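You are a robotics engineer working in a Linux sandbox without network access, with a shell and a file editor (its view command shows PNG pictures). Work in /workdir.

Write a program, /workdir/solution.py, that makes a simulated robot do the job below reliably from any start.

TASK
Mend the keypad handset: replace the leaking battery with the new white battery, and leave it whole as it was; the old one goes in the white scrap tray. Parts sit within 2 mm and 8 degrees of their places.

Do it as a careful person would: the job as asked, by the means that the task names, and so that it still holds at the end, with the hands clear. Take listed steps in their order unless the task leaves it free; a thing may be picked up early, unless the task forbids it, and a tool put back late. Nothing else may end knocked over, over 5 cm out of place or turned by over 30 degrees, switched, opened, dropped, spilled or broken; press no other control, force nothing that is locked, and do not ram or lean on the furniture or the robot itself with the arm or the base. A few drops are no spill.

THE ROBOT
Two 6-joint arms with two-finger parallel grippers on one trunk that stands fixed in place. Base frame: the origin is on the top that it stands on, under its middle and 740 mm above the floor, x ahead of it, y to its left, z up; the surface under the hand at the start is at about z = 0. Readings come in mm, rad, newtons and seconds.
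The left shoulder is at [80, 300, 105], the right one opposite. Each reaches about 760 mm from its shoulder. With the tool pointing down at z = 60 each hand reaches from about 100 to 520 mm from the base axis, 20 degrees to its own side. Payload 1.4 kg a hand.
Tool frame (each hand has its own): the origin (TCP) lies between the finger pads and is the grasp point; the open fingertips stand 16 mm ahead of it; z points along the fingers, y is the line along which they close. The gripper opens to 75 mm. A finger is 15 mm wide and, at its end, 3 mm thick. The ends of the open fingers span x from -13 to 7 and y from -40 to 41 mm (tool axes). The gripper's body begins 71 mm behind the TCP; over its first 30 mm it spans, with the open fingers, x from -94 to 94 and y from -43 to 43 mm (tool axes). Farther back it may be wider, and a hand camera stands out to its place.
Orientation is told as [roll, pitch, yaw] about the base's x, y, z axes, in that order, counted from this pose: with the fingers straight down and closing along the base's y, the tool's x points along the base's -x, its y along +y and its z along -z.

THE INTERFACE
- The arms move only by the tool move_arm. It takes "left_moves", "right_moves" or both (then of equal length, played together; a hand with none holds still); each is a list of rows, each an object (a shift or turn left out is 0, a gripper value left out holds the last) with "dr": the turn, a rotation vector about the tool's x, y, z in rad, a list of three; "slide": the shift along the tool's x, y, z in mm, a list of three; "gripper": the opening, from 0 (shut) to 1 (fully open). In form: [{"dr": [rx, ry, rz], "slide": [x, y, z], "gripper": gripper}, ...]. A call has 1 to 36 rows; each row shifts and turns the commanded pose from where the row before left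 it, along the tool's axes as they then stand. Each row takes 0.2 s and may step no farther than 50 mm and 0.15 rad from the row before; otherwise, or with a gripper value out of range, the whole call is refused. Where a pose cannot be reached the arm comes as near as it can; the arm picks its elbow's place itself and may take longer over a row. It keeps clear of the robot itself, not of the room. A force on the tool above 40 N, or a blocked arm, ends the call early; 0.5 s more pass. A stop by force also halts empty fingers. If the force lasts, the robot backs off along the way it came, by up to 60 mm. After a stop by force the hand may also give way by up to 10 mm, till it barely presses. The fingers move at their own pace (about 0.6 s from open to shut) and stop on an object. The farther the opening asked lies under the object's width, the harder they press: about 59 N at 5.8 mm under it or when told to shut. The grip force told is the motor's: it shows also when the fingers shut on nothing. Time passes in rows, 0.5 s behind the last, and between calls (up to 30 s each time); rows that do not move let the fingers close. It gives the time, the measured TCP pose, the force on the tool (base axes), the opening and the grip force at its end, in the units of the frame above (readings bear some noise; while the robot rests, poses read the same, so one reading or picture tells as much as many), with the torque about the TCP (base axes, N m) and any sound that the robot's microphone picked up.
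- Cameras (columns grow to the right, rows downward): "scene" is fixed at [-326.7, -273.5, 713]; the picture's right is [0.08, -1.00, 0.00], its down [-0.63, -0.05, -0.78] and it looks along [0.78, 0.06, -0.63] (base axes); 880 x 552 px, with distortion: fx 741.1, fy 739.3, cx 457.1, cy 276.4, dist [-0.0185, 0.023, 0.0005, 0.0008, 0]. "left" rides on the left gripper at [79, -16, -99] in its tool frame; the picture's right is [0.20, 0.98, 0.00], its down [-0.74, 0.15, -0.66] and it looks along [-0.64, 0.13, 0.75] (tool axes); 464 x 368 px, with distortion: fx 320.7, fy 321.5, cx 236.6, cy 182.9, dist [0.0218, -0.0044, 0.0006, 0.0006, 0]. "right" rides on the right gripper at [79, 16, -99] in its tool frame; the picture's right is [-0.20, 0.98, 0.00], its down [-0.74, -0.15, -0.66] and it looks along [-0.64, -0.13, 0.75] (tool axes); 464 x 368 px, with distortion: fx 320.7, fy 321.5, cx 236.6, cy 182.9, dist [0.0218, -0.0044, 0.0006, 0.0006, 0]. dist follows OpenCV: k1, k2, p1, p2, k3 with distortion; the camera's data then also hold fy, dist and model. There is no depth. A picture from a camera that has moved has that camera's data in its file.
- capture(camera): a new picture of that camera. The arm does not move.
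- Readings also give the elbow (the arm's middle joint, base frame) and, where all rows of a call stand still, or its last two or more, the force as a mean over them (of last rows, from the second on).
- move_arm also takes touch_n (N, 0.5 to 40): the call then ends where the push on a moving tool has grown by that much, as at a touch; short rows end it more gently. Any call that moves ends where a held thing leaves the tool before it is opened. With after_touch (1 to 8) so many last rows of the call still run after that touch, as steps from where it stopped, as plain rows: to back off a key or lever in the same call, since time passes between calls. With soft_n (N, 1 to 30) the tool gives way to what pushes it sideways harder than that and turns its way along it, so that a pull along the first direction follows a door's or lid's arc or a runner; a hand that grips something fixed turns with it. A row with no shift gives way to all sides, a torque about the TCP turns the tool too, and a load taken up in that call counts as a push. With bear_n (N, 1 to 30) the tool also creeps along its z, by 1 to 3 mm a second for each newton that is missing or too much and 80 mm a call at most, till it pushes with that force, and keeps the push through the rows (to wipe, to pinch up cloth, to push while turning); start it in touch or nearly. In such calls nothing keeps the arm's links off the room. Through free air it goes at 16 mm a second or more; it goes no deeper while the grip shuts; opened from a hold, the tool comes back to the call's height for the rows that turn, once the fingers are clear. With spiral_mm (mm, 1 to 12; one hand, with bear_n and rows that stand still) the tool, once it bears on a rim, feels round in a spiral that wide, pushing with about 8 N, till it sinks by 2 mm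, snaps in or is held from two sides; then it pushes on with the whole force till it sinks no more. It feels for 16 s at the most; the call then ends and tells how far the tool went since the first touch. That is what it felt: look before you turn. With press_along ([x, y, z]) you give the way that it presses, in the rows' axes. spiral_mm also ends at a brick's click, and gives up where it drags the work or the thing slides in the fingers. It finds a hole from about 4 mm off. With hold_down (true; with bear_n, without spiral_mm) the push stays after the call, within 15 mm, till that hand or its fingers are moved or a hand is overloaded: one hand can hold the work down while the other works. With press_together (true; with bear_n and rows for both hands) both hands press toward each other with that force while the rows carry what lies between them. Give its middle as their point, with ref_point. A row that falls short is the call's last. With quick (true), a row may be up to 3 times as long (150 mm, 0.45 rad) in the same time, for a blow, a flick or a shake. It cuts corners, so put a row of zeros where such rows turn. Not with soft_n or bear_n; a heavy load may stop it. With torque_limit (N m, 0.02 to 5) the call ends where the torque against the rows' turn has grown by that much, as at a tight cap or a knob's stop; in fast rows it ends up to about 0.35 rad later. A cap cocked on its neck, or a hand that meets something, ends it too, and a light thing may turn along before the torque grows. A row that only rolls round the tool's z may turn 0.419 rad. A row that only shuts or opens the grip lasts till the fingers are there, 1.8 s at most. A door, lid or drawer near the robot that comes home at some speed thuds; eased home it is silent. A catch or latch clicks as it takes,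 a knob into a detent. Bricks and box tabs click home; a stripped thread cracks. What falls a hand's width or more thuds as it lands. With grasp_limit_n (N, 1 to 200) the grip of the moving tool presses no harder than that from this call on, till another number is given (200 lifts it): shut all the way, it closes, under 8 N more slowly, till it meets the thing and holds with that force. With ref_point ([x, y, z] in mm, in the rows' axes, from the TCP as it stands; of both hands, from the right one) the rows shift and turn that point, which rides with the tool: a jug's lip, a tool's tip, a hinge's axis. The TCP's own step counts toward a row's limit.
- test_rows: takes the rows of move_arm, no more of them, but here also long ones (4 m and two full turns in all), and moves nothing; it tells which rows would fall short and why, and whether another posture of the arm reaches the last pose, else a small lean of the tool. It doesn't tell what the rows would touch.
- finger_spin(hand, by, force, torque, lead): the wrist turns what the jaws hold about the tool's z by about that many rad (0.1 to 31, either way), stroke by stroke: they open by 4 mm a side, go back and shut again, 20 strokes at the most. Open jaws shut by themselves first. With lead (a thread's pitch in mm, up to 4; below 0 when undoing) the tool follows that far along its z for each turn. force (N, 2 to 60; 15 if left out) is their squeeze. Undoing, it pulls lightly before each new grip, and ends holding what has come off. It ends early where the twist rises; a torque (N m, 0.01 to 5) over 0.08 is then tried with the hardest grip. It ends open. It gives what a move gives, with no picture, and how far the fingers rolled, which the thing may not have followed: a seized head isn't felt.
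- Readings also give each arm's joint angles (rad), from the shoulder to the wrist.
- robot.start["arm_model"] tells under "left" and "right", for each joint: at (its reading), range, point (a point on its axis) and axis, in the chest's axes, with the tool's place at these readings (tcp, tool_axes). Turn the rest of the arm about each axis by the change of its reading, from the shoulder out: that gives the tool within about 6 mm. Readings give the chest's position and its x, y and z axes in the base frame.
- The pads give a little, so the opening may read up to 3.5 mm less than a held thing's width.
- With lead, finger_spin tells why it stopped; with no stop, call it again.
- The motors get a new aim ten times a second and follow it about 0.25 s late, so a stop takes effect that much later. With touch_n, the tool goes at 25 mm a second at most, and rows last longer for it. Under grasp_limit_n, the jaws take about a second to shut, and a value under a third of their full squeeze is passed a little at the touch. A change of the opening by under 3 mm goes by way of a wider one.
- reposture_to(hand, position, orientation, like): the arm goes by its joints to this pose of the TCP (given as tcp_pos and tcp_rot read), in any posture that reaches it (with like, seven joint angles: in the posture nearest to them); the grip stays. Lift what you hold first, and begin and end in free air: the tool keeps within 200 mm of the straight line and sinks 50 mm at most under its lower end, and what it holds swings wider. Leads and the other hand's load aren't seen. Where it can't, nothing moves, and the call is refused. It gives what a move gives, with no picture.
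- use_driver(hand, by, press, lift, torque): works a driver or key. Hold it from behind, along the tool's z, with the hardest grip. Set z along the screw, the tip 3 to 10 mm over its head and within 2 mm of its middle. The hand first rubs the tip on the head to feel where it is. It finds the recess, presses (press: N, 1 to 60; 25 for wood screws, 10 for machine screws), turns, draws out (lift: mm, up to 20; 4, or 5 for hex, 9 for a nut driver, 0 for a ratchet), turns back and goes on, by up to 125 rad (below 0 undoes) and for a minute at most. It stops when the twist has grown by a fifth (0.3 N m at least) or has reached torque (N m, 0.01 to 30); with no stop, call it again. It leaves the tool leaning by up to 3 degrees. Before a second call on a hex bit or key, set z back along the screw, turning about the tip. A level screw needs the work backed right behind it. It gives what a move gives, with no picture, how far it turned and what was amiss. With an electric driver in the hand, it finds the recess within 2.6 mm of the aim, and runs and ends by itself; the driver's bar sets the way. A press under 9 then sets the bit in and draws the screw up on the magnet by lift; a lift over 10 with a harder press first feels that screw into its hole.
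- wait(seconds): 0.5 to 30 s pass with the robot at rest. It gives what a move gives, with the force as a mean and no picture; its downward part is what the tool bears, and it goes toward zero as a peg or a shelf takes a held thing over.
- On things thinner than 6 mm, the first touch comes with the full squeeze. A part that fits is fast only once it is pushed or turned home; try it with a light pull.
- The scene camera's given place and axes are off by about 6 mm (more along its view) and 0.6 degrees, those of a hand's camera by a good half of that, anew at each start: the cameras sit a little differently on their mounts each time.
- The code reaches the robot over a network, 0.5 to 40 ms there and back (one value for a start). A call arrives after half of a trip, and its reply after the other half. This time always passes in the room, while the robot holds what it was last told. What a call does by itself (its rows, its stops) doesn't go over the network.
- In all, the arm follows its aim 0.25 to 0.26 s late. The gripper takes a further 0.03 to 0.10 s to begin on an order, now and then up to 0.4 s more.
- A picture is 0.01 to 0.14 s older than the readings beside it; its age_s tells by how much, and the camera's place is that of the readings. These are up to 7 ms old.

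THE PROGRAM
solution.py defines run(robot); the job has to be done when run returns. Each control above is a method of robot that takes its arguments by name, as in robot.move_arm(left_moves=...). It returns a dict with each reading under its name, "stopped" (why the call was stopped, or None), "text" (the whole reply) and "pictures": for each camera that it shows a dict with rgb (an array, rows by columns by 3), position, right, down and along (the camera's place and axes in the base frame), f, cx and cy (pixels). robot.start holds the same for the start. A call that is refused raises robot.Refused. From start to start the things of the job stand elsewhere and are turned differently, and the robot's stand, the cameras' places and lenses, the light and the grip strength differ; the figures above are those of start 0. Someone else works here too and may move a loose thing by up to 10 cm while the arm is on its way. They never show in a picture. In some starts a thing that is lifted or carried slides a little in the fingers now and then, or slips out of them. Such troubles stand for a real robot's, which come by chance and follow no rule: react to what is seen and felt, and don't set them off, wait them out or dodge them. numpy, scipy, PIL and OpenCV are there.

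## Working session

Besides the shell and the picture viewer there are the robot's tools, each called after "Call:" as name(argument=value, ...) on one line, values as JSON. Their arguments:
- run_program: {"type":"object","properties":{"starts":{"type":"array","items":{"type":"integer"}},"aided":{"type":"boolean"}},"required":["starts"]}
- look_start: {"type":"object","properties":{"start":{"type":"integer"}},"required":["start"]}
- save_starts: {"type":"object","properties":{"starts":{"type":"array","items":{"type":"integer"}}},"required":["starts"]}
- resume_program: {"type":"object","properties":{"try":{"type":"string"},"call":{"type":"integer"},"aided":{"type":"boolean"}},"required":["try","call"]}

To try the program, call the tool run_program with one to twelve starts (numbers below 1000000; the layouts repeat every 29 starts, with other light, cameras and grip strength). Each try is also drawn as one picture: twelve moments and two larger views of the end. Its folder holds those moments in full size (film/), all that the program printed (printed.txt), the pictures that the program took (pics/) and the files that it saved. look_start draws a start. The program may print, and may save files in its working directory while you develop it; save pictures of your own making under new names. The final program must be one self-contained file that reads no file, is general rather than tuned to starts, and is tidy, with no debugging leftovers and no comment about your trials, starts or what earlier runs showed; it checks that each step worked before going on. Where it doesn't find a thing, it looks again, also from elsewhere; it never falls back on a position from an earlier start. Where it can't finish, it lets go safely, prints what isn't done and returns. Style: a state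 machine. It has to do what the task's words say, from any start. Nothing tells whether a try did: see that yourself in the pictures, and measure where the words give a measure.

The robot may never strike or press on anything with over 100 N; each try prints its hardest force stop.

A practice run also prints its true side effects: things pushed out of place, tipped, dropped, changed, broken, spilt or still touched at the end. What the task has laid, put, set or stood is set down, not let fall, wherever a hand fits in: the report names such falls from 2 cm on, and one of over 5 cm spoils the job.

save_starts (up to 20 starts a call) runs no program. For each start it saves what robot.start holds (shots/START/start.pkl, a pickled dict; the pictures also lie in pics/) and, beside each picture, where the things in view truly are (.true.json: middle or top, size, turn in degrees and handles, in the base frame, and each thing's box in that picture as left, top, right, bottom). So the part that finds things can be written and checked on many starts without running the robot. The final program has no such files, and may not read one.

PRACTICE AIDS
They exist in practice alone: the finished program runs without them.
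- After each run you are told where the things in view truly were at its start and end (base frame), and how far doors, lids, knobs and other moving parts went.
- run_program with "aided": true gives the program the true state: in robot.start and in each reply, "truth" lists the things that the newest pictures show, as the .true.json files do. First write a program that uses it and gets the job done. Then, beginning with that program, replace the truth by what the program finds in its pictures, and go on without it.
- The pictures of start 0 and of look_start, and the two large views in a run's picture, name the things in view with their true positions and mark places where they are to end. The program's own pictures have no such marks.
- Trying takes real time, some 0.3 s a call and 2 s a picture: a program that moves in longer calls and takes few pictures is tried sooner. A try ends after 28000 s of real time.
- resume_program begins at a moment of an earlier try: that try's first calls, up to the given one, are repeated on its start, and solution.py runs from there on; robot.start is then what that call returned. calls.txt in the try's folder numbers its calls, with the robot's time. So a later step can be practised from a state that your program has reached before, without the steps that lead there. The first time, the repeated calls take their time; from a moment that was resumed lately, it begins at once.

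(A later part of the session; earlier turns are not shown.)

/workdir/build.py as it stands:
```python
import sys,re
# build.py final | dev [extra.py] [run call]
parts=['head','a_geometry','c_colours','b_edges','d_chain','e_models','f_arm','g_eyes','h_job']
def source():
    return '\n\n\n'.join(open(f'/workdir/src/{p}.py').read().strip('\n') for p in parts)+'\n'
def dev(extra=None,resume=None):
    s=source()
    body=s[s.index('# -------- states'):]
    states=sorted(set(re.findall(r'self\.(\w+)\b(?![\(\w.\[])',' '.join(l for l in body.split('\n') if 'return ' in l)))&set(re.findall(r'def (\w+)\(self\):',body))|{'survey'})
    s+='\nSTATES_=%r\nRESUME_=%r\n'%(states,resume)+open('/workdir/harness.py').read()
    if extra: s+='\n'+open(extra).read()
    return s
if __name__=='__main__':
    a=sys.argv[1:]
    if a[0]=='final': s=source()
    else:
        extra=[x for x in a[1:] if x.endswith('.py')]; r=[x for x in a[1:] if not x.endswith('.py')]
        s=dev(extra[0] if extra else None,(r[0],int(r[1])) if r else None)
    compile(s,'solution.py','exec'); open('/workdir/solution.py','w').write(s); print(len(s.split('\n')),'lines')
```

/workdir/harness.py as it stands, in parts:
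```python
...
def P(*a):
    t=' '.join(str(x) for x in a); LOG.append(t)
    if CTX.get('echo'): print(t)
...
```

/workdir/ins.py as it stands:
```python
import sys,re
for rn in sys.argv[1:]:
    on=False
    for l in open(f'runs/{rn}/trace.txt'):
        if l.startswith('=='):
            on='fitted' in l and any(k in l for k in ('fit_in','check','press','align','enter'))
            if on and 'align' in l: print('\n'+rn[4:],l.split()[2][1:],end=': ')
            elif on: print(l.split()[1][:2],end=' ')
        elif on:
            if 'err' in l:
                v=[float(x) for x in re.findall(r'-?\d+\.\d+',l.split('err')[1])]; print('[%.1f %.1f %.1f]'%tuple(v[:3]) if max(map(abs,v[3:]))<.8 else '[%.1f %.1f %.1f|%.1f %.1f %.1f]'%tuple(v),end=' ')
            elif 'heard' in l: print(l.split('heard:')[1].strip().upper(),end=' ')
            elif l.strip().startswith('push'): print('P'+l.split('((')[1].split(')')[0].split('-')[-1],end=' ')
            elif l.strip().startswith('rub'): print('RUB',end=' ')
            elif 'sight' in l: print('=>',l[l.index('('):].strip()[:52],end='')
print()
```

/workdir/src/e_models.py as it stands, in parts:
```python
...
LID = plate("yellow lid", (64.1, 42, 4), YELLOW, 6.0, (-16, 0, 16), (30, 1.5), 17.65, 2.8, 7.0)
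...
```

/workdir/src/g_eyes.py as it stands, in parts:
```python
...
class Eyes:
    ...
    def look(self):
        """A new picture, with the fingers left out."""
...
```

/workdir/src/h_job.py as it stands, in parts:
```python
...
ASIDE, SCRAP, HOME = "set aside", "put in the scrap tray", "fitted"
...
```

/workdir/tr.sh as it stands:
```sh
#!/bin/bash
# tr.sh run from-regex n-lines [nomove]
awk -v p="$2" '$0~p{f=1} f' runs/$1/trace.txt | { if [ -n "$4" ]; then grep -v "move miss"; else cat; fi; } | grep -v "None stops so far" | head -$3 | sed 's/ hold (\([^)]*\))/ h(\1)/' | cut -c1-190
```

```bash
cd /workdir; python ins.py 021_start5 021_start7 | cut -c1-600; grep -c UNPLACED runs/021_start*/trace.txt; ./tr.sh 021_start7 'survey' 150 1
```

```text
start5 new: [-0.4 1.2 9.4] en [0.0 0.6 4.8] pr P5 P2 [-0.5 0.4 0.3] ch => (14.00 0.52 13.75 | -0.0 0.0 0.3) 0.99/100 0.99/100
start5 yellow: [3.4 -2.2 6.8] [0.0 -1.4 6.1] [0.8 -1.1 6.2] en [-0.3 -0.2 1.1] pr P6 P12 P20 P26 P2 [-0.5 -0.1 1.1|0.1 -1.5 0.0] 
start5 yellow: [-1.8 -0.5 4.4|0.0 -1.1 0.0] [0.8 -0.0 7.3] en [-0.0 -0.3 1.1] pr P6 P12 P20 P26 P2 [-0.2 -0.3 0.9|0.1 -0.9 0.0] 
start5 yellow: [0.0 -0.2 4.9] [0.4 0.5 7.5] en [-0.5 -0.2 0.8] pr P6 P12 P20 P26 P2 [-0.6 -0.3 0.9|-0.4 -0.8 0.1] 
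start5 yellow: [-0.8 -0.2 4.8] [0.3 1.1 7.0] en [2.0 1.9 1.6] RUB [0.7 1.7 1.2|1.0 -0.3 -0.1] RUB [-0.7 -0.1 1.1] pr P6 P12 P20 P26 P2 [-0.7 0.1 1.0|-0.1 -1.8 -0.2] 
start5 yellow: [-0.6 0.1 3.5|-0.0 -1.6 -0.2] [0.3 2.3 8.8] [-0.2 0.5 3.4] en [-0.1 0.1 1.0] pr P6 P12 P20 P26 P2 [-0.3 0.0 0.9|-0.4 -1.3 -0.2] 
start5 yellow: [-0.2 0.4 5.2|-0.4 -0.9 0.0] [1.2 2.7 6.8] [-1.6 -0.4 5.0] [-1.8 -1.1 4.1] en [0.2 -0.3 0.9] pr P6 P12 P20 P26 P2 [0.1 -0.4 0.9|-0.4 -0.9 -0.2] 
start5 yellow: 
start7 new: [0.1 0.7 9.7] en [-1.0 -0.6 5.2] RUB [-1.5 0.1 1.2] RUB [-1.4 0.1 1.1] RUB [-1.4 -0.1 1.1] 
start7 new: [-2.0 -0.3 7.8] [0.2 0.9 8.9] en [1.8 1.1 6.4] RUB [1.2 -0.9 6.6] RUB [-2.5 -1.1 6.5|0.9 0.5 0.2] RUB [-1.1 0.0 4.4|1.0 0.1 0.4] pr P5 P2 [-1.2 0.0 1.3|1.0 0.4 0.3] 
start7 new: [-2.0 -0.2 6.2|0.9 0.4 0.3] [-0.6 -1.7 9.3] [-0.2 -0.2 8.9] en [-0.8 -0.2 2.8] pr P5 P2 [-1.4 -0.4 1.2] ch => (12.55 -0.55 15.22 | -0.0 0.6 0.1) 0.98/100
start7 yellow: [0.1 -0.8 6.3] en [-0.5 -0.3 1.1] pr P6 P12 P20 SNAP P26 POP P2 [-0.8 -0.4 0.3] 
start7 yellow: [-1.7 -0.7 4.1] [1.2 1.3 9.1] [-1.3 -0.1 4.8] [-0.8 0.0 4.3] en [-0.7 0.2 1.1] pr P6 P12 P20 SNAP P26 POP P2 [-0.7 -0.3 0.2] 
start7 yellow: [-0.9 -0.2 4.9] [-1.2 1.2 8.2|-0.9 0.7 -0.3] [-0.9 -0.6 1.7] [1.8 -1.2 8.3] en [-1.1 -0.1 1.3] pr P6 P12 P20 SNAP P26 POP P2 [-0.8 -0.3 0.4] 
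start7 yellow: [-2.2 -0.8 5.3] [0.1 1.2 8.5] [-0.9 0.7 3.8|0.6 -0.1 0.8] [-0.8 -0.7 5.2] en [-0.6 -0.6 1.2] pr P6 P12 P20 SNAP P26 POP P2 [-0.8 -0.3 0.4] 
start7 yellow: [-0.7 -0.2 5.2] [-0.7 0.5 5.8] en [-1.1 -0.2 1.2] pr P6 SNAP P12 P2 [-0.8 -0.1 0.7] ch => (13.96 -0.33 17.66 | -0.0 -0.0 0.1) 1.00/100 1.00/10
start7 green: [0.6 -0.0 11.1] en [-0.2 -0.3 4.9] pr SNAP P6 P2 [0.2 -0.3 -0.2] ch => (14.65 -0.05 19.63 | 0.0 0.0 0.1) 0.91/196 0.99/196
runs/021_start5/trace.txt:0
runs/021_start7/trace.txt:0
== survey [green cover set aside] call 0 t=0.0
  look#7 hand (-12.44 -91.24 71.60 | 0.9 0.2 0.1) d9.1
    sight new battery False None 
    sight scrap tray False None 0.12/105 0.15/106 0.19/107 0.19/124 0.22/124 0.21/125
    sight empty rails False None 0.20/60 0.27/60 0.27/60 0.10/60 0.10/59 0.11/57 0.24/63 0.23/64
  look#9 hand (-147.86 -39.65 70.28 | -0.4 -0.8 -0.1) d5.0
    sight new battery True (-140.58 -79.66 13.75 | 0.0 -0.0 0.2) 0.58/74 0.58/74 0.55/74 0.93/74 0.93/74 0.93/74 0.93/74 0.93/74
    sight scrap tray False None 0.40/109 0.40/109 0.40/109
    sight empty rails True (-139.97 10.06 6.75 | -0.0 0.0 0.1) 1.00/63 1.00/63 1.00/63 0.39/64 0.47/64 0.34/64 0.16/62 0.17/63
  look#11 hand (-9.33 62.96 72.64 | 0.1 -0.4 0.3) d4.1
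    sight scrap tray False None 0.58/97 0.59/98 0.56/96 0.59/91 0.58/91 0.60/91
  look#13 hand (114.59 -0.77 69.56 | 0.8 -3.2 0.2) d2.5?
    sight scrap tray True (149.78 -0.12 19.32 | -0.6 2.0 -0.5) 0.97/192 0.97/192 0.80/192 0.44/203 0.44/205 0.44/205
== find [green cover set aside] call 13 t=34.7
  look#15 hand (15.58 -0.61 43.04 | -0.3 0.3 -0.1) d1.5
    sight green cover True (14.43 0.01 19.63 | 0.0 0.0 -0.0) 0.99/192 0.99/192
== grasp [green cover set aside] call 15 t=38.2
  look#17 hand (15.34 0.72 24.52 | 0.1 -0.4 0.0) d1.8
    sight green cover True (14.45 0.02 19.64 | -0.0 -0.0 -0.1) 0.89/199 0.93/199
  look#19 hand (13.69 0.89 12.11 | 0.2 -0.1 0.0) d2.2
    sight green cover True (14.44 0.04 19.64 | -0.0 0.0 -0.0) 0.90/199 0.90/199
    grip (0, 200)  (12.52 0.93 10.84 | -0.0 0.2 0.2) F [-0.7 -0.2  1.4] gap 49.1
  look#21 hand (13.23 0.15 10.51 | -0.0 0.2 0.1) d1.1
== unsnap [green cover set aside] call 21 t=43.4
    shift () {'yaw': 0.12, 'rows': 2} (12.61 0.55 10.21 | 0.1 0.3 1.5) F [-4.6 -0.9  1.5] gap 49.1
    shift ((0, 0, 3),)  (12.42 0.54 10.41 | 0.1 0.3 1.5) F [-4.7 -1.5 -0.3] gap 49.1
    shift ((0, 0, 3),)  (12.22 0.42 10.71 | -0.0 0.7 1.6) F [-4.  -1.5 -2.7] gap 49.1
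      >> None heard: pop
    shift ((0, 0, 3),)  (12.11 0.63 12.08 | 0.1 0.9 2.4) F [-4.  -1.3 -2.2] gap 49.1
    shift ((0, 0, 3),)  (12.01 0.62 12.57 | 0.1 0.9 2.4) F [-5.5 -2.  -3.3] gap 49.1
    shift ((0, 0, 3),)  (11.79 0.37 13.94 | 0.0 1.0 2.4) F [-5.3 -1.8 -4.3] gap 49.1
== lift [green cover set aside] call 28 t=49.4
  look#30 hand (11.57 -0.70 30.22 | -0.2 0.6 0.0) d0.7? h(1.09 -0.04 9.08 | 0.1 -0.5 -0.1) 1.00/159
== carry [green cover set aside] call 30 t=50.2
  look#32 hand (11.93 -84.87 27.66 | -0.2 1.0 0.0) d1.0 h(1.08 0.02 9.09 | 0.1 -0.3 -0.1) 1.00/157 err (-0.83 -0.82 25.72 | -0.2 0.7 -0.0)
== set_down [green cover set aside] call 32 t=52.9
  look#34 hand (14.74 -82.15 8.34 | 0.1 0.0 -0.2) d2.6 h(1.07 -0.02 9.10 | -0.1 -0.3 -0.1) 1.00/158 err (1.82 -2.18 6.44 | -0.0 -0.3 -0.3)
  look#36 hand (12.46 -79.90 2.37 | -0.0 0.3 -0.0) d0.2 h(1.07 -0.03 9.11 | -0.0 -0.3 -0.1) 1.00/158 err (-0.43 0.08 0.47 | -0.0 -0.0 -0.2)
    grip (62,)  (11.77 -79.86 0.60 | 0.0 0.3 -0.1) F [-0.5 -0.2  2.7] gap 62.2
== check [green cover set aside] call 37 t=57.2
  look#40 hand (11.63 -79.64 40.99 | 0.0 0.0 -0.2) d1.1?
    sight green cover True (13.73 -79.84 11.03 | -0.0 -0.0 -0.1) 1.00/196 1.00/196
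== find [yellow lid set aside] call 40 t=58.9
  look#42 hand (14.81 1.21 43.58 | 0.3 -0.3 -0.1) d1.3
    sight yellow lid True (13.65 -0.05 17.66 | -0.0 -0.0 0.3) 1.00/100 1.00/100
== grasp [yellow lid set aside] call 42 t=61.5
  look#44 hand (13.01 0.28 22.15 | 0.1 0.1 0.1) d0.8
    sight yellow lid True (13.56 -0.05 17.67 | -0.0 -0.0 0.3) 1.00/116 1.00/116
  look#46 hand (13.04 0.11 9.97 | 0.1 0.2 0.4) d1.2
    sight yellow lid True (13.58 -0.05 17.66 | -0.0 -0.0 0.4) 0.99/116 0.98/116
    grip (0, 200)  (12.75 0.47 9.57 | 0.0 0.2 0.5) F [-0.3  0.2  1.9] gap 40.9
  look#48 hand (13.10 -0.16 9.83 | 0.0 0.2 0.4) d0.8
== unsnap [yellow lid set aside] call 48 t=66.5
    shift () {'yaw': 0.12, 'rows': 2} (12.59 0.54 10.13 | 0.2 0.4 1.6) F [-3.3 -1.6  0.2] gap 40.9
    shift ((0, 0, 3),)  (12.19 0.43 10.42 | 0.2 0.3 1.6) F [-2.2 -0.9 -0.6] gap 40.9
      >> None heard: pop
    shift ((0, 0, 3),)  (12.58 -0.57 11.81 | 0.4 0.4 4.9) F [-2.3 -0.3 -1.2] gap 40.9
    shift ((0, 0, 3),)  (13.48 -1.46 14.38 | 0.6 0.4 6.9) F [-1.3  1.  -0.6] gap 40.9
== lift [yellow lid set aside] call 53 t=71.2
  look#55 hand (12.92 1.44 24.48 | 0.3 0.1 1.0) d1.4 h(0.38 0.24 7.89 | -0.8 0.3 -0.5) 1.00/80 err (-0.68 81.64 21.37 | -0.5 0.4 0.5)
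== carry [yellow lid set aside] call 55 t=71.9
  look#57 hand (-140.00 7.91 23.86 | 0.5 -0.3 0.4) d1.2 h(0.50 0.04 7.88 | -0.2 -0.3 -0.1) 1.00/80 err (0.43 -2.16 20.99 | 0.3 -0.6 0.3)
== set_down [yellow lid set aside] call 57 t=74.7
  look#59 hand (-140.71 9.70 7.93 | 0.2 0.3 0.1) d0.8 h(0.48 0.03 7.89 | -0.2 -0.2 -0.1) 0.99/81 err (-0.23 -0.35 5.06 | 0.0 0.1 -0.1)
  look#61 hand (-140.74 9.91 2.70 | 0.2 0.3 0.2) d0.4 h(0.47 0.04 7.89 | -0.2 -0.2 -0.1) 1.00/81 err (-0.26 -0.13 -0.17 | -0.0 0.1 -0.0)
    grip (54,)  (-141.47 9.97 1.91 | 0.1 0.5 0.3) F [ 0.3 -0.2  1.9] gap 54.0
== check [yellow lid set aside] call 62 t=79.3
  look#65 hand (-140.95 10.57 43.51 | 0.4 -0.2 0.4) d0.3
    sight yellow lid True (-140.25 10.02 10.76 | -0.0 -0.0 0.2) 1.00/100 1.00/100
== find [leaking battery put in the scrap tray] call 65 t=81.5
  look#67 hand (15.37 1.99 41.91 | 0.2 -0.2 0.4) d2.0
    sight leaking battery True (13.97 -0.44 13.76 | -0.0 -0.0 0.1) 0.96/100 0.95/100
== grasp [leaking battery put in the scrap tray] call 67 t=84.5
  look#69 hand (13.46 0.31 18.38 | 0.0 0.2 0.3) d0.9
    sight leaking battery True (13.96 -0.41 13.76 | -0.0 0.0 0.1) 0.96/100 0.96/100
  look#71 hand (14.31 -0.56 8.46 | 0.1 0.2 -0.1) d0.7
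    sight leaking battery True (13.95 -0.48 13.76 | -0.0 -0.0 0.1) 0.96/100 0.96/100
    grip (0, 30)  (14.10 -0.57 8.47 | 0.1 0.2 -0.2) F [0.7 0.  2.6] gap 33.2
  look#73 hand (14.36 -0.75 8.48 | 0.0 0.2 -0.1) d0.3
== lift [leaking battery put in the scrap tray] call 73 t=89.3
  look#75 hand (13.90 -0.83 25.58 | -0.1 0.6 -0.1) d1.8 h(0.01 0.25 5.37 | -0.2 -3.4 -0.1) 0.85/66 err (153.93 -10.88 20.19 | -0.3 -2.8 -0.2)
== carry [leaking battery put in the scrap tray] call 75 t=90.9
  look#77 hand (137.49 -2.97 13.85 | 1.3 0.5 0.3) d15.4? h(-0.52 0.09 5.31 | -0.5 0.1 -0.2) 0.88/66 err (-12.76 -2.90 9.16 | 0.7 0.6 0.2)
    sight scrap tray True (152.16 0.15 18.03 | 1.1 1.1 0.4) 0.94/154
== set_down [leaking battery put in the scrap tray] call 77 t=93.6
  look#79 hand (163.54 1.86 12.43 | 1.9 -4.7 -0.2) d6.5? h(0.13 0.22 5.35 | 0.1 -4.1 0.2) 0.85/66 err (11.08 1.78 7.77 | 2.0 -8.7 -0.0)
  look#81 hand (155.10 0.46 5.27 | 1.4 -2.3 -0.3) d2.5? h(-0.45 0.09 5.32 | -0.3 0.0 -0.1) 0.91/66 err (2.28 0.28 0.57 | 1.1 -2.3 -0.3)
    grip (46,)  (154.07 2.14 5.08 | 1.6 -2.0 -0.3) F [5.6 0.8 2.7] gap 46.0
== check [leaking battery put in the scrap tray] call 82 t=98.8
  look#85 hand (159.15 2.60 46.68 | 2.5 -6.9 -0.4) d1.9?
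    sight leaking battery True (154.10 0.44 9.99 | 0.2 -0.3 -0.4) 0.91/100
== find [new battery fitted] call 85 t=101.1
  look#87 hand (-140.73 -78.01 43.10 | 0.5 0.1 -0.0) d1.3
    sight new battery True (-140.60 -79.86 13.75 | -0.0 0.0 -0.1) 0.99/100 0.99/100
== grasp [new battery fitted] call 87 t=105.5
  look#89 hand (-140.30 -78.20 17.77 | 0.3 0.1 0.1) d0.9?
    sight new battery True (-140.73 -79.89 13.74 | 0.0 0.0 -0.0) 1.00/100 1.00/100
  look#91 hand (-140.94 -80.04 8.53 | -0.3 0.3 0.2) d0.8?
    sight new battery True (-140.76 -79.90 13.74 | 0.0 0.0 -0.0) 1.00/100 1.00/100
    grip (0, 200)  (-141.33 -79.89 8.13 | -0.3 0.3 0.2) F [1.1 0.1 3.1] gap 32.9
  look#93 hand (-141.23 -80.13 7.92 | -0.3 0.3 0.1) d0.3
== lift [new battery fitted] call 93 t=110.7
  look#95 hand (-141.37 -80.10 29.38 | -0.3 0.3 0.1) d0.6 h(0.46 0.17 5.83 | -0.5 0.3 -0.2) 0.78/64 hs(0.1 -0.0 0.1) err (-155.56 -79.56 21.46 | -0.8 0.7 -0.3)
== carry [new battery fitted] call 95 t=112.4
  look#97 hand (15.19 -1.76 27.74 | 0.3 -0.7 0.4) d1.6 h(0.38 0.21 5.82 | -1.0 0.4 -0.3) 0.89/65 hs(0.1 -0.0 0.1) err (0.99 -1.61 19.82 | -0.7 -0.2 -0.0)
== align [new battery fitted] call 97 t=115.2
  look#99 hand (14.33 0.60 17.61 | 1.1 -0.4 0.4) d0.9 h(0.37 0.21 5.84 | -0.7 0.3 -0.2) 1.00/65 hs(0.1 -0.0 0.1) err (0.15 0.67 9.71 | 0.4 -0.2 0.1)
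== enter [new battery fitted] call 99 t=116.7
  look#101 hand (13.18 -0.73 13.16 | 0.8 -0.4 0.3) d0.4 h(0.40 0.20 5.84 | -0.5 0.0 -0.2) 1.00/65 hs(0.1 -0.0 0.1) err (-0.97 -0.63 5.25 | 0.3 -0.4 -0.0)
    rub (([0.97, 0.63]), 0.000637379549646604, 5.0)  (12.54 -0.47 9.63 | 0.9 0.0 0.5) F [1.  0.7 2. ] gap 32.9
  look#103 hand (12.55 0.16 9.12 | 0.8 0.0 0.7) d0.8 h(0.43 0.21 5.82 | -0.4 0.3 -0.1) 0.98/64 hs(-0.0 0.3 -0.0) err (-1.47 0.05 1.19 | 0.4 0.3 0.7)
    rub (([ 1.47, -0.06]), -0.01150464124546468, 7.0)  (12.34 0.01 9.01 | 0.5 0.0 0.7) F [0.5 0.5 3.2] gap 32.9
  look#105 hand (12.31 -0.20 9.04 | 0.6 0.0 0.7) d0.2 h(0.43 0.18 5.82 | -0.4 0.3 -0.2) 1.00/64 hs(-0.3 -0.2 0.1) err (-1.37 0.10 1.12 | 0.1 0.3 0.4)
    rub (([ 1.37, -0.1 ]), -0.007335921798503928, 7.0)  (11.98 -0.52 8.84 | 0.4 0.1 0.8) F [-2.1 -0.9  0.5] gap 32.9
  look#107 hand (12.21 -0.50 9.06 | 0.4 0.0 0.8) d0.3 h(0.43 0.19 5.82 | -0.4 0.3 -0.1) 0.98/64 hs(-0.4 -0.2 0.1) err (-1.42 -0.15 1.13 | 0.0 0.3 0.6)
== align [new battery fitted] call 107 t=136.4
  look#109 hand (11.57 -0.72 15.66 | 0.2 0.5 0.8) d1.0 h(0.43 0.21 5.84 | -0.4 0.0 -0.1) 1.00/65 hs(-0.4 -0.2 0.1) err (-2.02 -0.33 7.75 | -0.2 0.5 0.6)
  look#111 hand (13.90 0.58 16.85 | 0.5 -0.1 0.3) d1.9 h(0.38 0.20 5.84 | -0.6 0.3 -0.2) 1.00/65 hs(-0.4 -0.2 0.1) err (0.21 0.93 8.94 | -0.1 0.1 0.1)
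== enter [new battery fitted] call 111 t=139.2
  look#113 hand (15.55 0.80 14.32 | 0.6 -0.6 0.4) d0.7 h(0.37 0.20 5.84 | -0.6 0.3 -0.2) 1.00/65 hs(-0.4 -0.2 0.1) err (1.81 1.13 6.41 | 0.1 -0.3 0.2)
    rub (([-1.81, -1.13]), -0.003264120119758405, 5.0)  (14.30 -0.64 14.22 | 0.8 -0.4 0.5) F [1.1 0.5 2.9] gap 32.9
  look#115 hand (14.99 -1.25 14.49 | 0.9 -0.5 0.4) d1.0 h(0.37 0.20 5.84 | -0.6 0.3 -0.2) 1.00/65 hs(-0.4 -0.2 0.1) err (1.25 -0.94 6.58 | 0.3 -0.2 0.2)
    rub (([-1.25,  0.94]), -0.0030247611725611446, 7.0)  (11.54 -1.76 14.08 | 1.3 0.4 0.3) F [-1.4  0.7  0.1] gap 32.9
  look#117 hand (11.05 -1.29 14.40 | 1.3 0.4 0.4) d0.8 h(0.40 0.20 5.84 | -0.4 0.1 -0.1) 1.00/65 hs(-0.4 -0.2 0.1) err (-2.52 -1.06 6.49 | 0.9 0.5 0.2)
    rub (([2.52, 1.06]), -0.0038413990750819638, 7.0)  (11.84 0.56 12.54 | 1.4 0.0 0.6) F [-2.  -0.6 -0.2] gap 32.9
  look#119 hand (12.48 -0.19 12.29 | 1.4 0.0 0.5) d1.0 h(0.40 0.21 5.84 | -0.4 0.1 -0.1) 1.00/65 hs(-0.4 -0.2 0.1) err (-1.13 0.03 4.38 | 1.0 0.1 0.4)
== press [new battery fitted] call 119 t=159.4
    push ((0, 0, -5),) {'rows': 3} (13.07 -0.36 9.26 | 1.4 -0.2 0.5) F [2.4 1.4 4. ] gap 32.9
    push ((0, 0, -2),) {'rows': 2} (12.79 0.26 9.64 | 1.3 -0.2 0.6) F [2.4 0.7 3.1] gap 32.9
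  look#123 hand (12.43 -0.19 9.23 | 1.4 0.0 0.5) d0.7 h(0.43 0.18 5.82 | -0.4 0.3 -0.1) 0.98/64 hs(-0.4 -0.2 0.1) err (-1.19 0.04 1.31 | 1.0 0.4 0.3)
== align [new battery fitted] call 123 t=162.7
  look#125 hand (11.61 -0.50 14.10 | 1.3 0.3 0.5) d1.8 h(0.39 0.20 5.84 | -0.5 0.1 -0.1) 1.00/65 hs(-0.4 -0.2 0.1) err (-2.02 -0.24 6.19 | 0.9 0.4 0.3)
  look#127 hand (13.07 -2.02 17.23 | 0.5 0.0 0.1) d1.8 h(0.36 0.21 5.84 | -0.6 0.3 -0.2) 1.00/65 hs(-0.4 -0.2 0.1) err (-0.62 -1.68 9.32 | -0.1 0.3 -0.2)
  look#129 hand (13.55 -0.59 16.80 | 0.6 -0.2 0.3) d0.6 h(0.37 0.21 5.84 | -0.6 0.3 -0.2) 1.00/65 hs(-0.4 -0.2 0.1) err (-0.16 -0.25 8.89 | -0.0 0.1 0.0)
== enter [new battery fitted] call 129 t=166.1
  look#131 hand (12.85 -0.55 10.71 | 0.7 -0.2 0.2) d0.4 h(0.41 0.20 5.83 | -0.4 0.1 -0.1) 1.00/65 hs(-0.4 -0.2 0.1) err (-0.83 -0.23 2.79 | 0.3 -0.1 0.1)
== press [new battery fitted] call 131 t=167.2
    push ((0, 0, -5),) {'rows': 3} (12.68 -1.81 9.04 | 0.6 -0.2 0.2) F [ 1.8 -0.2  3.5] gap 32.9
    push ((0, 0, -2),) {'rows': 2} (12.42 -1.26 9.62 | 0.6 -0.2 0.2) F [5.5 1.4 1.3] gap 32.9
  look#135 hand (12.20 -0.77 9.12 | 0.7 -0.2 0.2) d0.7 h(0.43 0.21 5.82 | -0.3 0.3 -0.0) 0.98/64 hs(-0.4 -0.2 0.1) err (-1.44 -0.44 1.19 | 0.4 0.1 0.1)
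    grip (46,)  (12.09 -1.28 8.43 | 0.6 -0.2 0.2) F [0.7 0.6 1.1] gap 46.1
== check [new battery fitted] call 136 t=172.0
  look#139 hand (11.73 -1.30 41.26 | 0.1 0.1 0.3) d0.5
    sight new battery True (12.55 -0.55 15.22 | -0.0 0.6 0.1) 0.98/100
== find [yellow lid fitted] call 139 t=173.9
  look#141 hand (-142.83 8.59 42.79 | -0.2 0.5 0.4) d0.5
    sight yellow lid True (-140.26 10.02 10.76 | -0.0 -0.0 0.2) 1.00/100 1.00/100
== grasp [yellow lid fitted] call 141 t=176.8
  look#143 hand (-140.81 10.23 14.27 | -0.1 0.0 0.4) d0.7
    sight yellow lid True (-140.31 10.01 10.76 | -0.0 -0.0 0.2) 1.00/116 1.00/116
```

```bash
cd /workdir; ./tr.sh 021_start5 'find .yellow lid fitted' 62 1;  ./tr.sh 021_start7 'enter .yellow lid fitted' 14 1; grep -A14 'press .yellow' runs/021_start7/trace.txt | tail -14 | cut -c1-190
```

```text
== find [yellow lid fitted] call 116 t=131.8
  look#118 hand (-139.59 9.04 42.98 | 0.3 -0.3 0.1) d0.5
    sight yellow lid True (-141.13 9.03 10.75 | 0.0 -0.0 0.0) 1.00/100 1.00/100
== grasp [yellow lid fitted] call 118 t=134.8
  look#120 hand (-140.87 9.58 16.50 | 0.0 -0.0 -0.1) d0.9
    sight yellow lid True (-141.09 9.03 10.73 | 0.0 0.0 0.0) 1.00/116 1.00/116
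  look#122 hand (-140.85 8.15 4.23 | -0.1 0.2 0.2) d0.5
    sight yellow lid True (-141.11 9.03 10.73 | 0.0 0.0 0.1) 1.00/116 1.00/116
    grip (0, 200)  (-141.38 7.94 3.72 | -0.1 0.3 0.2) F [-0.3  0.   2.5] gap 40.5
  look#124 hand (-141.30 7.86 3.61 | -0.2 0.3 0.2) d0.2?
== lift [yellow lid fitted] call 124 t=140.2
  look#126 hand (-139.81 8.97 28.60 | -0.0 0.1 0.2) d0.4 h(0.42 0.23 8.17 | -4.1 -0.3 0.6) 0.96/80 hs(-0.2 0.0 0.2) err (-153.56 9.65 19.11 | -4.1 -0.2 0.6)
== carry [yellow lid fitted] call 126 t=142.2
  look#128 hand (15.50 0.22 24.26 | 3.6 -0.3 -0.5) d0.9 h(0.41 0.05 8.16 | -5.4 -0.3 -0.2) 1.00/79 hs(-0.2 0.0 0.2) err (1.64 -0.31 14.76 | -1.8 -0.6 -0.9)
== align [yellow lid fitted] call 128 t=145.2
  look#130 hand (17.19 -1.41 16.28 | 5.1 -0.3 0.3) d0.7 h(0.42 0.05 8.16 | -5.5 -0.4 -0.2) 0.99/79 hs(-0.2 0.0 0.2) err (3.35 -2.17 6.76 | -0.4 -0.7 -0.2)
  look#132 hand (13.78 -0.58 15.61 | 5.5 0.5 0.2) d1.6 h(0.41 0.04 8.16 | -5.4 -0.4 -0.2) 0.84/79 hs(-0.2 0.0 0.2) err (0.04 -1.39 6.08 | 0.1 0.1 -0.3)
  look#134 hand (14.53 -0.30 15.69 | 5.5 0.3 0.3) d0.9 h(0.42 0.05 8.16 | -5.6 -0.4 -0.2) 1.00/79 hs(-0.2 0.0 0.2) err (0.77 -1.09 6.17 | -0.1 -0.1 -0.2)
== enter [yellow lid fitted] call 134 t=148.7
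  look#136 hand (13.90 0.83 10.56 | 5.6 0.2 0.5) d0.8 h(0.43 -0.02 8.18 | -5.4 -0.6 -0.2) 1.00/79 hs(0.2 0.1 0.2) err (-0.30 -0.17 1.05 | 0.2 -0.4 0.0)
== press [yellow lid fitted] call 136 t=149.8
    push ((0, 0, -6),) {'rows': 3} (14.74 -1.34 10.17 | 5.5 0.1 0.1) F [-1.9 -0.2  3.9] gap 40.5
    push ((0, 0, -12),) {'rows': 3} (15.05 -1.48 9.85 | 5.3 -0.0 0.2) F [3.  1.2 9.5] gap 40.5
    push ((0, 0, -20),) {'rows': 3} (14.97 -1.40 9.45 | 5.3 -0.2 0.2) F [ 2.   1.6 16.2] gap 40.5
    push ((0, 0, -26),) {'rows': 3} (15.06 -1.78 9.32 | 5.3 -1.3 0.1) F [ 1.6  1.1 17.1] gap 40.5
    push ((0, 0, -2),) {'rows': 2} (14.22 -0.26 10.64 | 5.6 -1.1 0.2) F [-2.8 -1.7  3.3] gap 40.5
  look#143 hand (13.90 0.75 10.55 | 5.6 -1.1 0.4) d1.1 h(0.42 0.02 8.18 | -5.4 -0.5 -0.1) 1.00/79 hs(0.3 0.1 0.2) err (-0.54 -0.14 1.05 | 0.1 -1.5 0.0)
== align [yellow lid fitted] call 143 t=156.5
  look#145 hand (12.56 0.29 13.94 | 5.4 -0.7 0.4) d0.3 h(0.43 0.04 8.16 | -5.4 -0.5 -0.2) 1.00/79 hs(0.3 0.0 0.2) err (-1.80 -0.50 4.42 | 0.0 -1.1 0.0)
  look#147 hand (15.13 0.82 16.86 | 5.9 -0.1 0.3) d0.5 h(0.42 0.06 8.16 | -5.6 -0.4 -0.3) 1.00/79 hs(0.3 0.0 0.2) err (0.82 -0.03 7.33 | 0.3 -0.5 -0.1)
== enter [yellow lid fitted] call 147 t=158.8
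  look#149 hand (14.16 0.43 10.59 | 5.5 0.9 0.4) d1.6 h(0.43 0.02 8.17 | -5.4 -0.5 -0.2) 1.00/79 hs(0.3 -0.1 0.2) err (-0.01 -0.30 1.07 | 0.2 0.4 -0.0)
== press [yellow lid fitted] call 149 t=159.8
    push ((0, 0, -6),) {'rows': 3} (14.37 0.29 10.28 | 5.4 0.8 0.5) F [-2.7 -0.6  4.6] gap 40.5
    push ((0, 0, -12),) {'rows': 3} (14.91 -0.88 9.77 | 5.2 0.5 0.4) F [ 2.  -0.4  9. ] gap 40.5
    push ((0, 0, -20),) {'rows': 3} (15.16 -1.41 9.38 | 5.1 0.2 0.4) F [ 2.6  2.3 14.3] gap 40.5
    push ((0, 0, -26),) {'rows': 3} (14.85 -1.81 9.01 | 5.0 -0.4 0.3) F [ 1.9  0.7 14.5] gap 40.5
    push ((0, 0, -2),) {'rows': 2} (14.04 0.01 10.33 | 5.3 -0.4 0.4) F [2.9 0.3 2. ] gap 40.5
  look#156 hand (14.09 0.40 10.39 | 5.3 -0.4 0.4) d0.4 h(0.43 0.03 8.18 | -5.2 -0.5 -0.1) 1.00/79 hs(0.2 -0.1 0.3) err (-0.18 -0.33 0.89 | 0.1 -0.9 0.0)
== align [yellow lid fitted] call 156 t=166.5
  look#158 hand (14.28 0.51 14.41 | 5.2 -0.2 0.4) d0.5 h(0.43 0.04 8.16 | -5.4 -0.4 -0.2) 1.00/79 hs(0.2 -0.1 0.3) err (0.03 -0.20 4.89 | -0.2 -0.6 -0.1)
  look#160 hand (14.60 1.25 17.02 | 5.4 -0.0 0.6) d0.6 h(0.41 0.04 8.16 | -5.5 -0.4 -0.2) 1.00/79 hs(0.2 -0.1 0.3) err (0.38 0.51 7.50 | -0.1 -0.4 0.0)
== enter [yellow lid fitted] call 160 t=169.1
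  look#162 hand (13.69 0.95 10.36 | 5.3 0.4 0.6) d0.8 h(0.42 -0.07 8.18 | -5.9 -0.5 -0.5) 1.00/79 hs(0.3 0.3 -0.1) err (-0.54 -0.21 0.84 | -0.6 0.0 0.1)
== press [yellow lid fitted] call 162 t=170.3
    push ((0, 0, -6),) {'rows': 3} (14.01 0.50 10.24 | 5.1 0.3 0.6) F [-0.4  0.4  4.6] gap 40.5
    push ((0, 0, -12),) {'rows': 3} (14.22 -0.05 9.93 | 4.9 0.2 0.5) F [2.1 1.9 9.8] gap 40.5
    push ((0, 0, -20),) {'rows': 3} (14.48 -0.44 9.66 | 5.0 -0.1 0.5) F [ 2.3  1.6 14.8] gap 40.5
    push ((0, 0, -26),) {'rows': 3} (14.55 -0.14 9.18 | 5.0 -0.5 0.4) F [ 3.2  0.7 18.2] gap 40.5
    push ((0, 0, -2),) {'rows': 2} (13.54 0.88 10.61 | 5.2 -0.5 0.6) F [3.5 0.6 4. ] gap 40.5
  look#169 hand (13.74 0.89 10.37 | 5.3 -0.3 0.5) d0.3 h(0.42 -0.05 8.18 | -5.7 -0.5 -0.4) 1.00/79 hs(0.3 0.4 0.1) err (-0.61 -0.29 0.86 | -0.4 -0.8 0.1)
== align [yellow lid fitted] call 169 t=177.2
  look#171 hand (13.51 0.82 14.34 | 5.2 -0.1 0.5) d0.7 h(0.43 0.02 8.17 | -5.4 -0.4 -0.2) 1.00/79 hs(0.3 0.3 -0.0) err (-0.83 -0.19 4.83 | -0.2 -0.5 0.4)
  look#173 hand (14.60 2.17 16.56 | 5.4 0.1 0.2) d0.9 h(0.42 -0.01 8.16 | -5.4 -0.3 -0.2) 1.00/79 hs(0.3 0.3 -0.0) err (0.27 1.10 7.03 | -0.1 -0.2 0.0)
== enter [yellow lid fitted] call 173 t=179.8
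  look#175 hand (16.30 3.03 11.12 | 5.7 0.0 0.2) d0.4 h(0.43 -0.01 8.16 | -5.3 -0.5 -0.1) 1.00/79 hs(0.3 0.3 -0.0) err (1.97 1.91 1.59 | 0.4 -0.5 0.1)
    rub (([-1.97, -1.91]), -0.0016480173756823397, 5.0)  (14.24 2.13 10.89 | 6.1 0.3 0.1) F [-0.1  0.4  4. ] gap 40.5
  look#177 hand (14.88 2.75 10.74 | 6.3 0.2 0.1) d0.9 h(0.44 -0.01 8.16 | -5.3 -0.5 -0.1) 1.00/79 hs(0.2 0.2 -0.0) err (0.70 1.69 1.20 | 1.0 -0.3 -0.1)
    rub (([-0.7 , -1.69]), 0.0010004118304868118, 7.0)  (13.62 2.18 10.59 | 6.0 0.3 0.5) F [ 0.1 -0.3  2.3] gap 40.5
  look#179 hand (13.26 1.14 10.62 | 5.9 0.4 0.4) d1.1 h(0.42 -0.07 8.18 | -5.9 -0.5 -0.5) 1.00/79 hs(0.0 0.3 -0.1) err (-0.72 -0.09 1.10 | -0.0 -0.0 -0.1)
== press [yellow lid fitted] call 179 t=193.3
    push ((0, 0, -6),) {'rows': 3} (13.88 0.99 10.31 | 5.8 0.3 0.3) F [-1.  -0.5  5.2] gap 40.5
== enter [yellow lid fitted] call 153 t=187.1
  look#155 hand (11.78 -0.12 10.31 | 2.8 0.2 0.6) d0.4 h(1.72 0.06 8.49 | -2.7 -0.2 -0.4) 1.00/78 hs(-0.4 -0.2 0.1) err (-0.49 -0.29 1.13 | 0.0 0.1 0.1)
== press [yellow lid fitted] call 155 t=188.4
    push ((0, 0, -6),) {'rows': 3} (11.90 0.10 10.30 | 2.6 0.2 0.6) F [2.3 2.4 5.5] gap 40.9
    push ((0, 0, -12),) {'rows': 3} (11.55 -0.05 9.71 | 2.5 -0.0 0.7) F [3.  1.1 8.7] gap 40.9
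    push ((0, 0, -20),) {'rows': 3} (11.65 -0.54 8.24 | 2.3 -0.2 0.6) F [ 2.5  2.7 13.3] gap 40.9
      >> None heard: snap
    push ((0, 0, -26),) {'rows': 3} (11.44 -0.98 7.56 | 2.3 -0.7 0.6) F [ 3.7  1.1 17.6] gap 40.9
      >> None heard: pop
    push ((0, 0, -2),) {'rows': 2} (11.64 0.16 9.91 | 2.5 -0.9 0.7) F [0.8 0.8 3.6] gap 40.9
  look#162 hand (11.63 -0.18 9.44 | 2.7 -0.8 0.6) d0.6 h(1.72 0.04 8.50 | -2.7 0.1 -0.3) 1.00/78 hs(-0.5 -0.2 0.1) err (-0.76 -0.37 0.30 | 0.1 -0.7 0.2)
== align [yellow lid fitted] call 162 t=195.1
  look#164 hand (10.58 -0.56 13.29 | 2.6 -0.5 0.6) d1.7 h(1.74 0.13 8.47 | -2.7 -0.0 -0.3) 1.00/78 hs(-0.5 -0.2 0.1) err (-1.73 -0.65 4.13 | -0.1 -0.5 0.2)
  look#166 hand (13.55 1.52 18.32 | 2.9 -0.5 0.6) d2.2 h(1.70 0.10 8.46 | -2.6 0.2 -0.3) 1.00/78 hs(-0.5 -0.2 0.1) err (1.21 1.34 9.13 | 0.3 -0.2 0.1)
    move miss [-0.44  0.74  2.07] [0.11 0.02 0.01] F [0.1 0.4 4. ] gap 40.9
    push ((0, 0, -6),) {'rows': 3} (11.73 0.88 10.17 | 3.0 -1.2 0.3) F [0.9 1.4 4.7] gap 40.9
      >> None heard: snap
    push ((0, 0, -12),) {'rows': 3} (12.02 0.05 9.20 | 2.8 -1.3 0.2) F [2.1 1.5 6.6] gap 40.9
    push ((0, 0, -2),) {'rows': 2} (12.08 0.92 10.36 | 2.9 -1.4 0.3) F [4.2 2.6 3.7] gap 40.9
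  look#224 hand (12.26 0.32 9.60 | 3.0 -1.3 0.2) d1.0 hold (1.68 0.06 8.67 | -2.7 1.1 -0.3) 1.00/78 hs(0.1 0.1 -0.1) err (-0.82 -0.15 0.65 | 0.3 -0.2 -0.0)
    grip (54,)  (12.16 2.09 9.98 | 3.3 -1.2 0.1) F [-1.2 -0.3  0.2] gap 53.8
== check [yellow lid fitted] call 225 t=244.1
    move miss [0.92 1.26 0.51] [-0.   -0.12  0.15] F [ 0.1 -1.1 -1.8] gap 53.8
    move miss [-0.08  1.48  0.82] [ 0.16 -0.22  0.22] F [-2.  -2.6 -2.1] gap 75.0
  look#228 hand (13.02 2.91 43.63 | 0.2 -0.5 0.3) d1.4
    sight yellow lid True (13.96 -0.33 17.66 | -0.0 -0.0 0.1) 1.00/100 1.00/100
== find [green cover fitted] call 228 t=245.9
    move miss [-0.88 -0.48 -0.16] [-0.04 -0.22 -0.05] F [5.9 1.7 0.8] gap 75.0
```

```bash
cd /workdir; for r in 019_start2 019_start10 019_start5; do echo $r; grep -E -A40 '(fit_in|press) .yellow lid fitted' runs/$r/trace.txt | grep -E "push|heard|look" | head -12 | cut -c1-190; done
```

```text
019_start2
  look#148 hand (13.22 0.89 13.83 | 1.7 0.3 -0.1) hold (0.94 0.20 8.53 | -1.3 -0.5 -0.0) 1.00/79 err (-0.23 0.84 4.70 | 0.4 -0.1 -0.2)
  look#150 hand (12.91 -0.27 13.91 | 1.3 0.4 -0.1) hold (0.92 0.19 8.57 | -1.3 -0.5 0.0) 1.00/79 err (-0.56 -0.28 4.83 | 0.1 -0.1 -0.1)
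  look#152 hand (14.36 0.30 13.78 | 1.3 0.5 -0.1) hold (0.83 0.18 8.65 | -1.4 -0.2 -0.0) 0.87/79 err (0.82 0.28 4.77 | -0.1 0.3 -0.1)
  look#154 hand (14.78 0.50 13.53 | 1.3 0.4 -0.1) hold (1.20 0.23 8.38 | -1.2 -1.5 0.0) 0.82/79 err (1.59 0.53 4.26 | 0.1 -1.1 -0.1)
  look#156 hand (12.77 0.64 11.67 | 1.5 1.2 0.3) hold (0.96 0.17 8.52 | -1.4 -0.5 0.0) 1.00/79 err (-0.54 0.60 2.53 | 0.1 0.7 0.3)
  look#158 hand (13.23 0.57 10.20 | 1.6 0.5 -0.0) hold (0.84 0.16 8.69 | -1.3 -0.5 0.0) 1.00/79 err (-0.29 0.49 1.23 | 0.2 0.1 -0.0)
  look#160 hand (13.24 0.51 10.22 | 1.6 0.5 -0.0) hold (0.83 0.17 8.72 | -1.3 -0.5 0.0) 1.00/79 err (-0.30 0.44 1.28 | 0.3 0.1 -0.0)
  look#162 hand (13.40 0.17 10.17 | 1.3 0.4 0.0) hold (0.86 0.19 8.67 | -1.2 -0.5 0.0) 1.00/79 err (-0.12 0.15 1.18 | 0.1 -0.1 0.0)
  look#164 hand (13.46 0.17 10.12 | 1.3 0.4 -0.1) hold (0.87 0.19 8.67 | -1.3 -0.5 0.0) 1.00/79 err (-0.05 0.17 1.13 | 0.0 -0.1 -0.1)
    push ((0, 0, -5),) {'rows': 3} (14.20 -0.22 10.42 | 1.3 0.3 -0.3) F [0.6 1.8 4.1] gap 40.8
  look#166 hand (13.46 0.16 10.08 | 1.3 0.4 -0.1) hold (0.87 0.19 8.67 | -1.3 -0.5 0.0) 1.00/79 err (-0.05 0.15 1.10 | -0.0 -0.1 -0.1)
    push ((0, 0, -10),) {'rows': 3} (13.26 0.19 9.38 | 1.1 0.4 -0.0) F [0.8 0.1 6.9] gap 40.8
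019_start10
  look#146 hand (15.64 -1.39 15.54 | 1.0 0.2 0.1) hold (-0.53 0.11 8.04 | -1.1 -1.0 0.2) 0.99/79 err (0.69 -1.41 5.93 | -0.1 -0.8 0.2)
  look#148 hand (14.74 -0.25 15.65 | 1.1 0.9 -0.1) hold (-0.62 0.11 8.01 | -1.0 -0.4 0.2) 1.00/79 err (-0.21 -0.30 6.01 | 0.1 0.5 -0.0)
  look#150 hand (15.90 0.32 15.14 | 0.9 0.5 -0.2) hold (-0.50 0.13 8.10 | -1.0 -1.3 0.3) 0.97/79 err (1.02 0.32 5.60 | -0.1 -0.8 0.1)
  look#152 hand (14.83 0.34 15.85 | 0.8 1.2 0.0) hold (-0.60 0.11 7.98 | -1.1 -0.4 0.2) 1.00/79 err (-0.06 0.33 6.19 | -0.2 0.8 0.2)
  look#154 hand (14.29 0.15 10.87 | 1.0 0.6 -0.1) hold (-0.62 0.11 8.00 | -1.1 -0.5 0.2) 1.00/79 err (-0.69 0.11 1.23 | -0.0 0.2 0.1)
  look#156 hand (14.40 0.13 10.84 | 1.1 0.6 -0.1) hold (-0.63 0.12 8.03 | -1.0 -0.5 0.2) 1.00/79 err (-0.60 0.10 1.23 | 0.1 0.1 0.1)
  look#158 hand (14.63 0.02 10.82 | 1.0 0.6 -0.2) hold (-0.63 0.12 8.02 | -1.0 -0.5 0.2) 1.00/79 err (-0.37 -0.01 1.20 | 0.1 0.1 -0.0)
  look#160 hand (14.71 -0.05 10.77 | 1.0 0.5 -0.2) hold (-0.62 0.11 8.01 | -1.0 -0.5 0.2) 1.00/79 err (-0.29 -0.08 1.13 | 0.0 0.1 -0.1)
    push ((0, 0, -5),) {'rows': 3} (14.84 0.28 10.87 | 1.1 0.4 -0.2) F [0.5 0.6 3.8] gap 41.0
  look#162 hand (14.77 -0.11 10.75 | 1.0 0.5 -0.2) hold (-0.62 0.11 8.00 | -0.9 -0.5 0.2) 1.00/79 err (-0.23 -0.13 1.11 | 0.0 0.1 -0.1)
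    push ((0, 0, -10),) {'rows': 3} (15.47 -0.13 10.05 | 0.9 0.5 -0.3) F [-2.5 -0.9  6.2] gap 41.0
  look#164 hand (14.99 -0.08 10.60 | 1.0 0.5 -0.2) hold (-0.62 0.11 8.02 | -1.0 -0.5 0.2) 1.00/79 err (-0.01 -0.11 0.98 | 0.0 -0.0 -0.1)
019_start5
  look#149 hand (14.05 1.25 11.64 | 5.3 -0.5 0.1) hold (0.81 0.08 9.92 | -5.0 -0.2 0.1) 1.00/77 err (0.32 0.42 3.88 | 0.3 -0.7 0.1)
  look#151 hand (13.24 1.31 10.48 | 5.1 0.2 0.0) hold (0.74 0.06 10.03 | -5.0 -0.1 0.0) 1.00/77 err (-0.43 0.47 2.82 | 0.1 0.1 0.1)
  look#153 hand (12.62 0.23 11.46 | 4.8 0.4 -0.1) hold (0.85 0.06 9.85 | -5.1 -0.2 0.0) 1.00/77 err (-0.91 -0.53 3.63 | -0.3 0.2 -0.1)
  look#155 hand (14.30 0.92 14.53 | 5.0 0.1 0.2) hold (0.86 0.07 9.81 | -5.2 -0.2 -0.0) 1.00/77 err (0.73 0.13 6.65 | -0.2 -0.1 0.1)
  look#157 hand (15.79 1.98 10.54 | 5.4 -0.3 0.1) hold (0.80 0.05 9.93 | -5.1 -0.2 0.0) 0.99/77 err (2.09 1.09 2.79 | 0.3 -0.5 0.1)
  look#159 hand (15.74 1.95 10.47 | 5.4 -0.3 0.1) hold (0.78 0.05 9.96 | -5.1 -0.2 0.0) 1.00/76 err (2.03 1.06 2.75 | 0.3 -0.5 0.1)
  look#161 hand (15.67 1.92 10.43 | 5.4 -0.3 0.1) hold (0.78 0.05 9.97 | -5.1 -0.2 0.0) 1.00/76 err (1.96 1.03 2.71 | 0.3 -0.5 0.1)
  look#163 hand (15.68 1.87 10.38 | 5.3 -0.3 -0.1) hold (0.78 0.04 9.96 | -5.1 -0.2 -0.0) 1.00/76 err (1.96 0.98 2.66 | 0.2 -0.4 -0.2)
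  look#165 hand (15.56 1.85 10.32 | 5.4 -0.3 0.1) hold (0.78 0.04 9.97 | -5.1 -0.2 -0.0) 1.00/76 err (1.84 0.95 2.60 | 0.3 -0.5 0.0)
    push ((0, 0, -5),) {'rows': 3} (15.93 2.31 10.62 | 5.3 -0.5 0.2) F [0.7 1.1 3.9] gap 40.6
  look#167 hand (15.54 1.84 10.39 | 5.4 -0.3 0.1) hold (0.78 0.04 9.97 | -5.1 -0.2 0.0) 1.00/76 err (1.82 0.94 2.68 | 0.3 -0.5 0.1)
    push ((0, 0, -10),) {'rows': 3} (15.86 1.25 9.99 | 5.1 -0.4 -0.0) F [0.  0.7 7.3] gap 40.6
```

```bash
cd /workdir; cat > x3.py <<'E'
def experiment(j):
    for sq,dep in ((20,7.0),(200,4.5),(20,4.5),(10,5.5),(35,5.5)):
        LID.squeeze,LID.depth=sq,dep
        j.steps=[(LID,ASIDE),(LID,ASIDE)]; P('#### ',sq,dep)
        st=j.find
        while len(j.steps)>1:
            if st.__name__=='set_down':
                j.eyes.robot.wait(seconds=8); j.look()
            st=st()
E
python build.py dev x3.py 021_start5 116
```

```text
1341 lines
```

Call:
resume_program(try="021_start5", call=116)

```text
start 5: the program ran to its end; ended at 266 s after 114 calls; force stops 0; side effects: none; picture: runs/022_start5/film.png
truly, at the start (base frame, mm): new white battery middle [220.0, -240.0, 19.0], turned 0.0 degrees; green battery cover middle [375.0, -160.0, 23.0], turned 0.0 degrees; scrap top [510.0, -160.0, 13.0], turned 0.0 degrees; battery change leaflet middle [383.0, 165.0, 133.0], turned 4.0 degrees; red work board middle [360.0, -180.0, 8.0], turned 0.0 degrees; keypad handset middle [360.0, -160.0, 19.0], turned 0.0 degrees; white scrap tray middle [510.0, -160.0, 19.0], turned 0.0 degrees; yellow polishing cloth middle [789.0, 108.0, 16.0]
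truly, at the end (base frame, mm): new white battery middle [374.0, -160.0, 20.0], turned 0.0 degrees; yellow sealing lid middle [219.0, -150.0, 18.0], turned 0.0 degrees; green battery cover middle [373.0, -240.0, 15.0], turned 0.0 degrees; leaking battery middle [511.0, -159.0, 16.0], turned -1.0 degrees; scrap top [510.0, -160.0, 13.0], turned 0.0 degrees; keypad handset middle [360.0, -160.0, 19.0], turned 1.0 degrees; battery change leaflet middle [383.0, 165.0, 133.0], turned 4.0 degrees; red work board middle [360.0, -180.0, 8.0], turned 0.0 degrees; white scrap tray middle [510.0, -160.0, 19.0], turned 0.0 degrees; purple screen cloth middle [-108.0, 117.0, 14.0]; yellow polishing cloth middle [789.0, 108.0, 16.0]
calls 114 pics 52 real 217 t 266.5 states 30 finds 5
```

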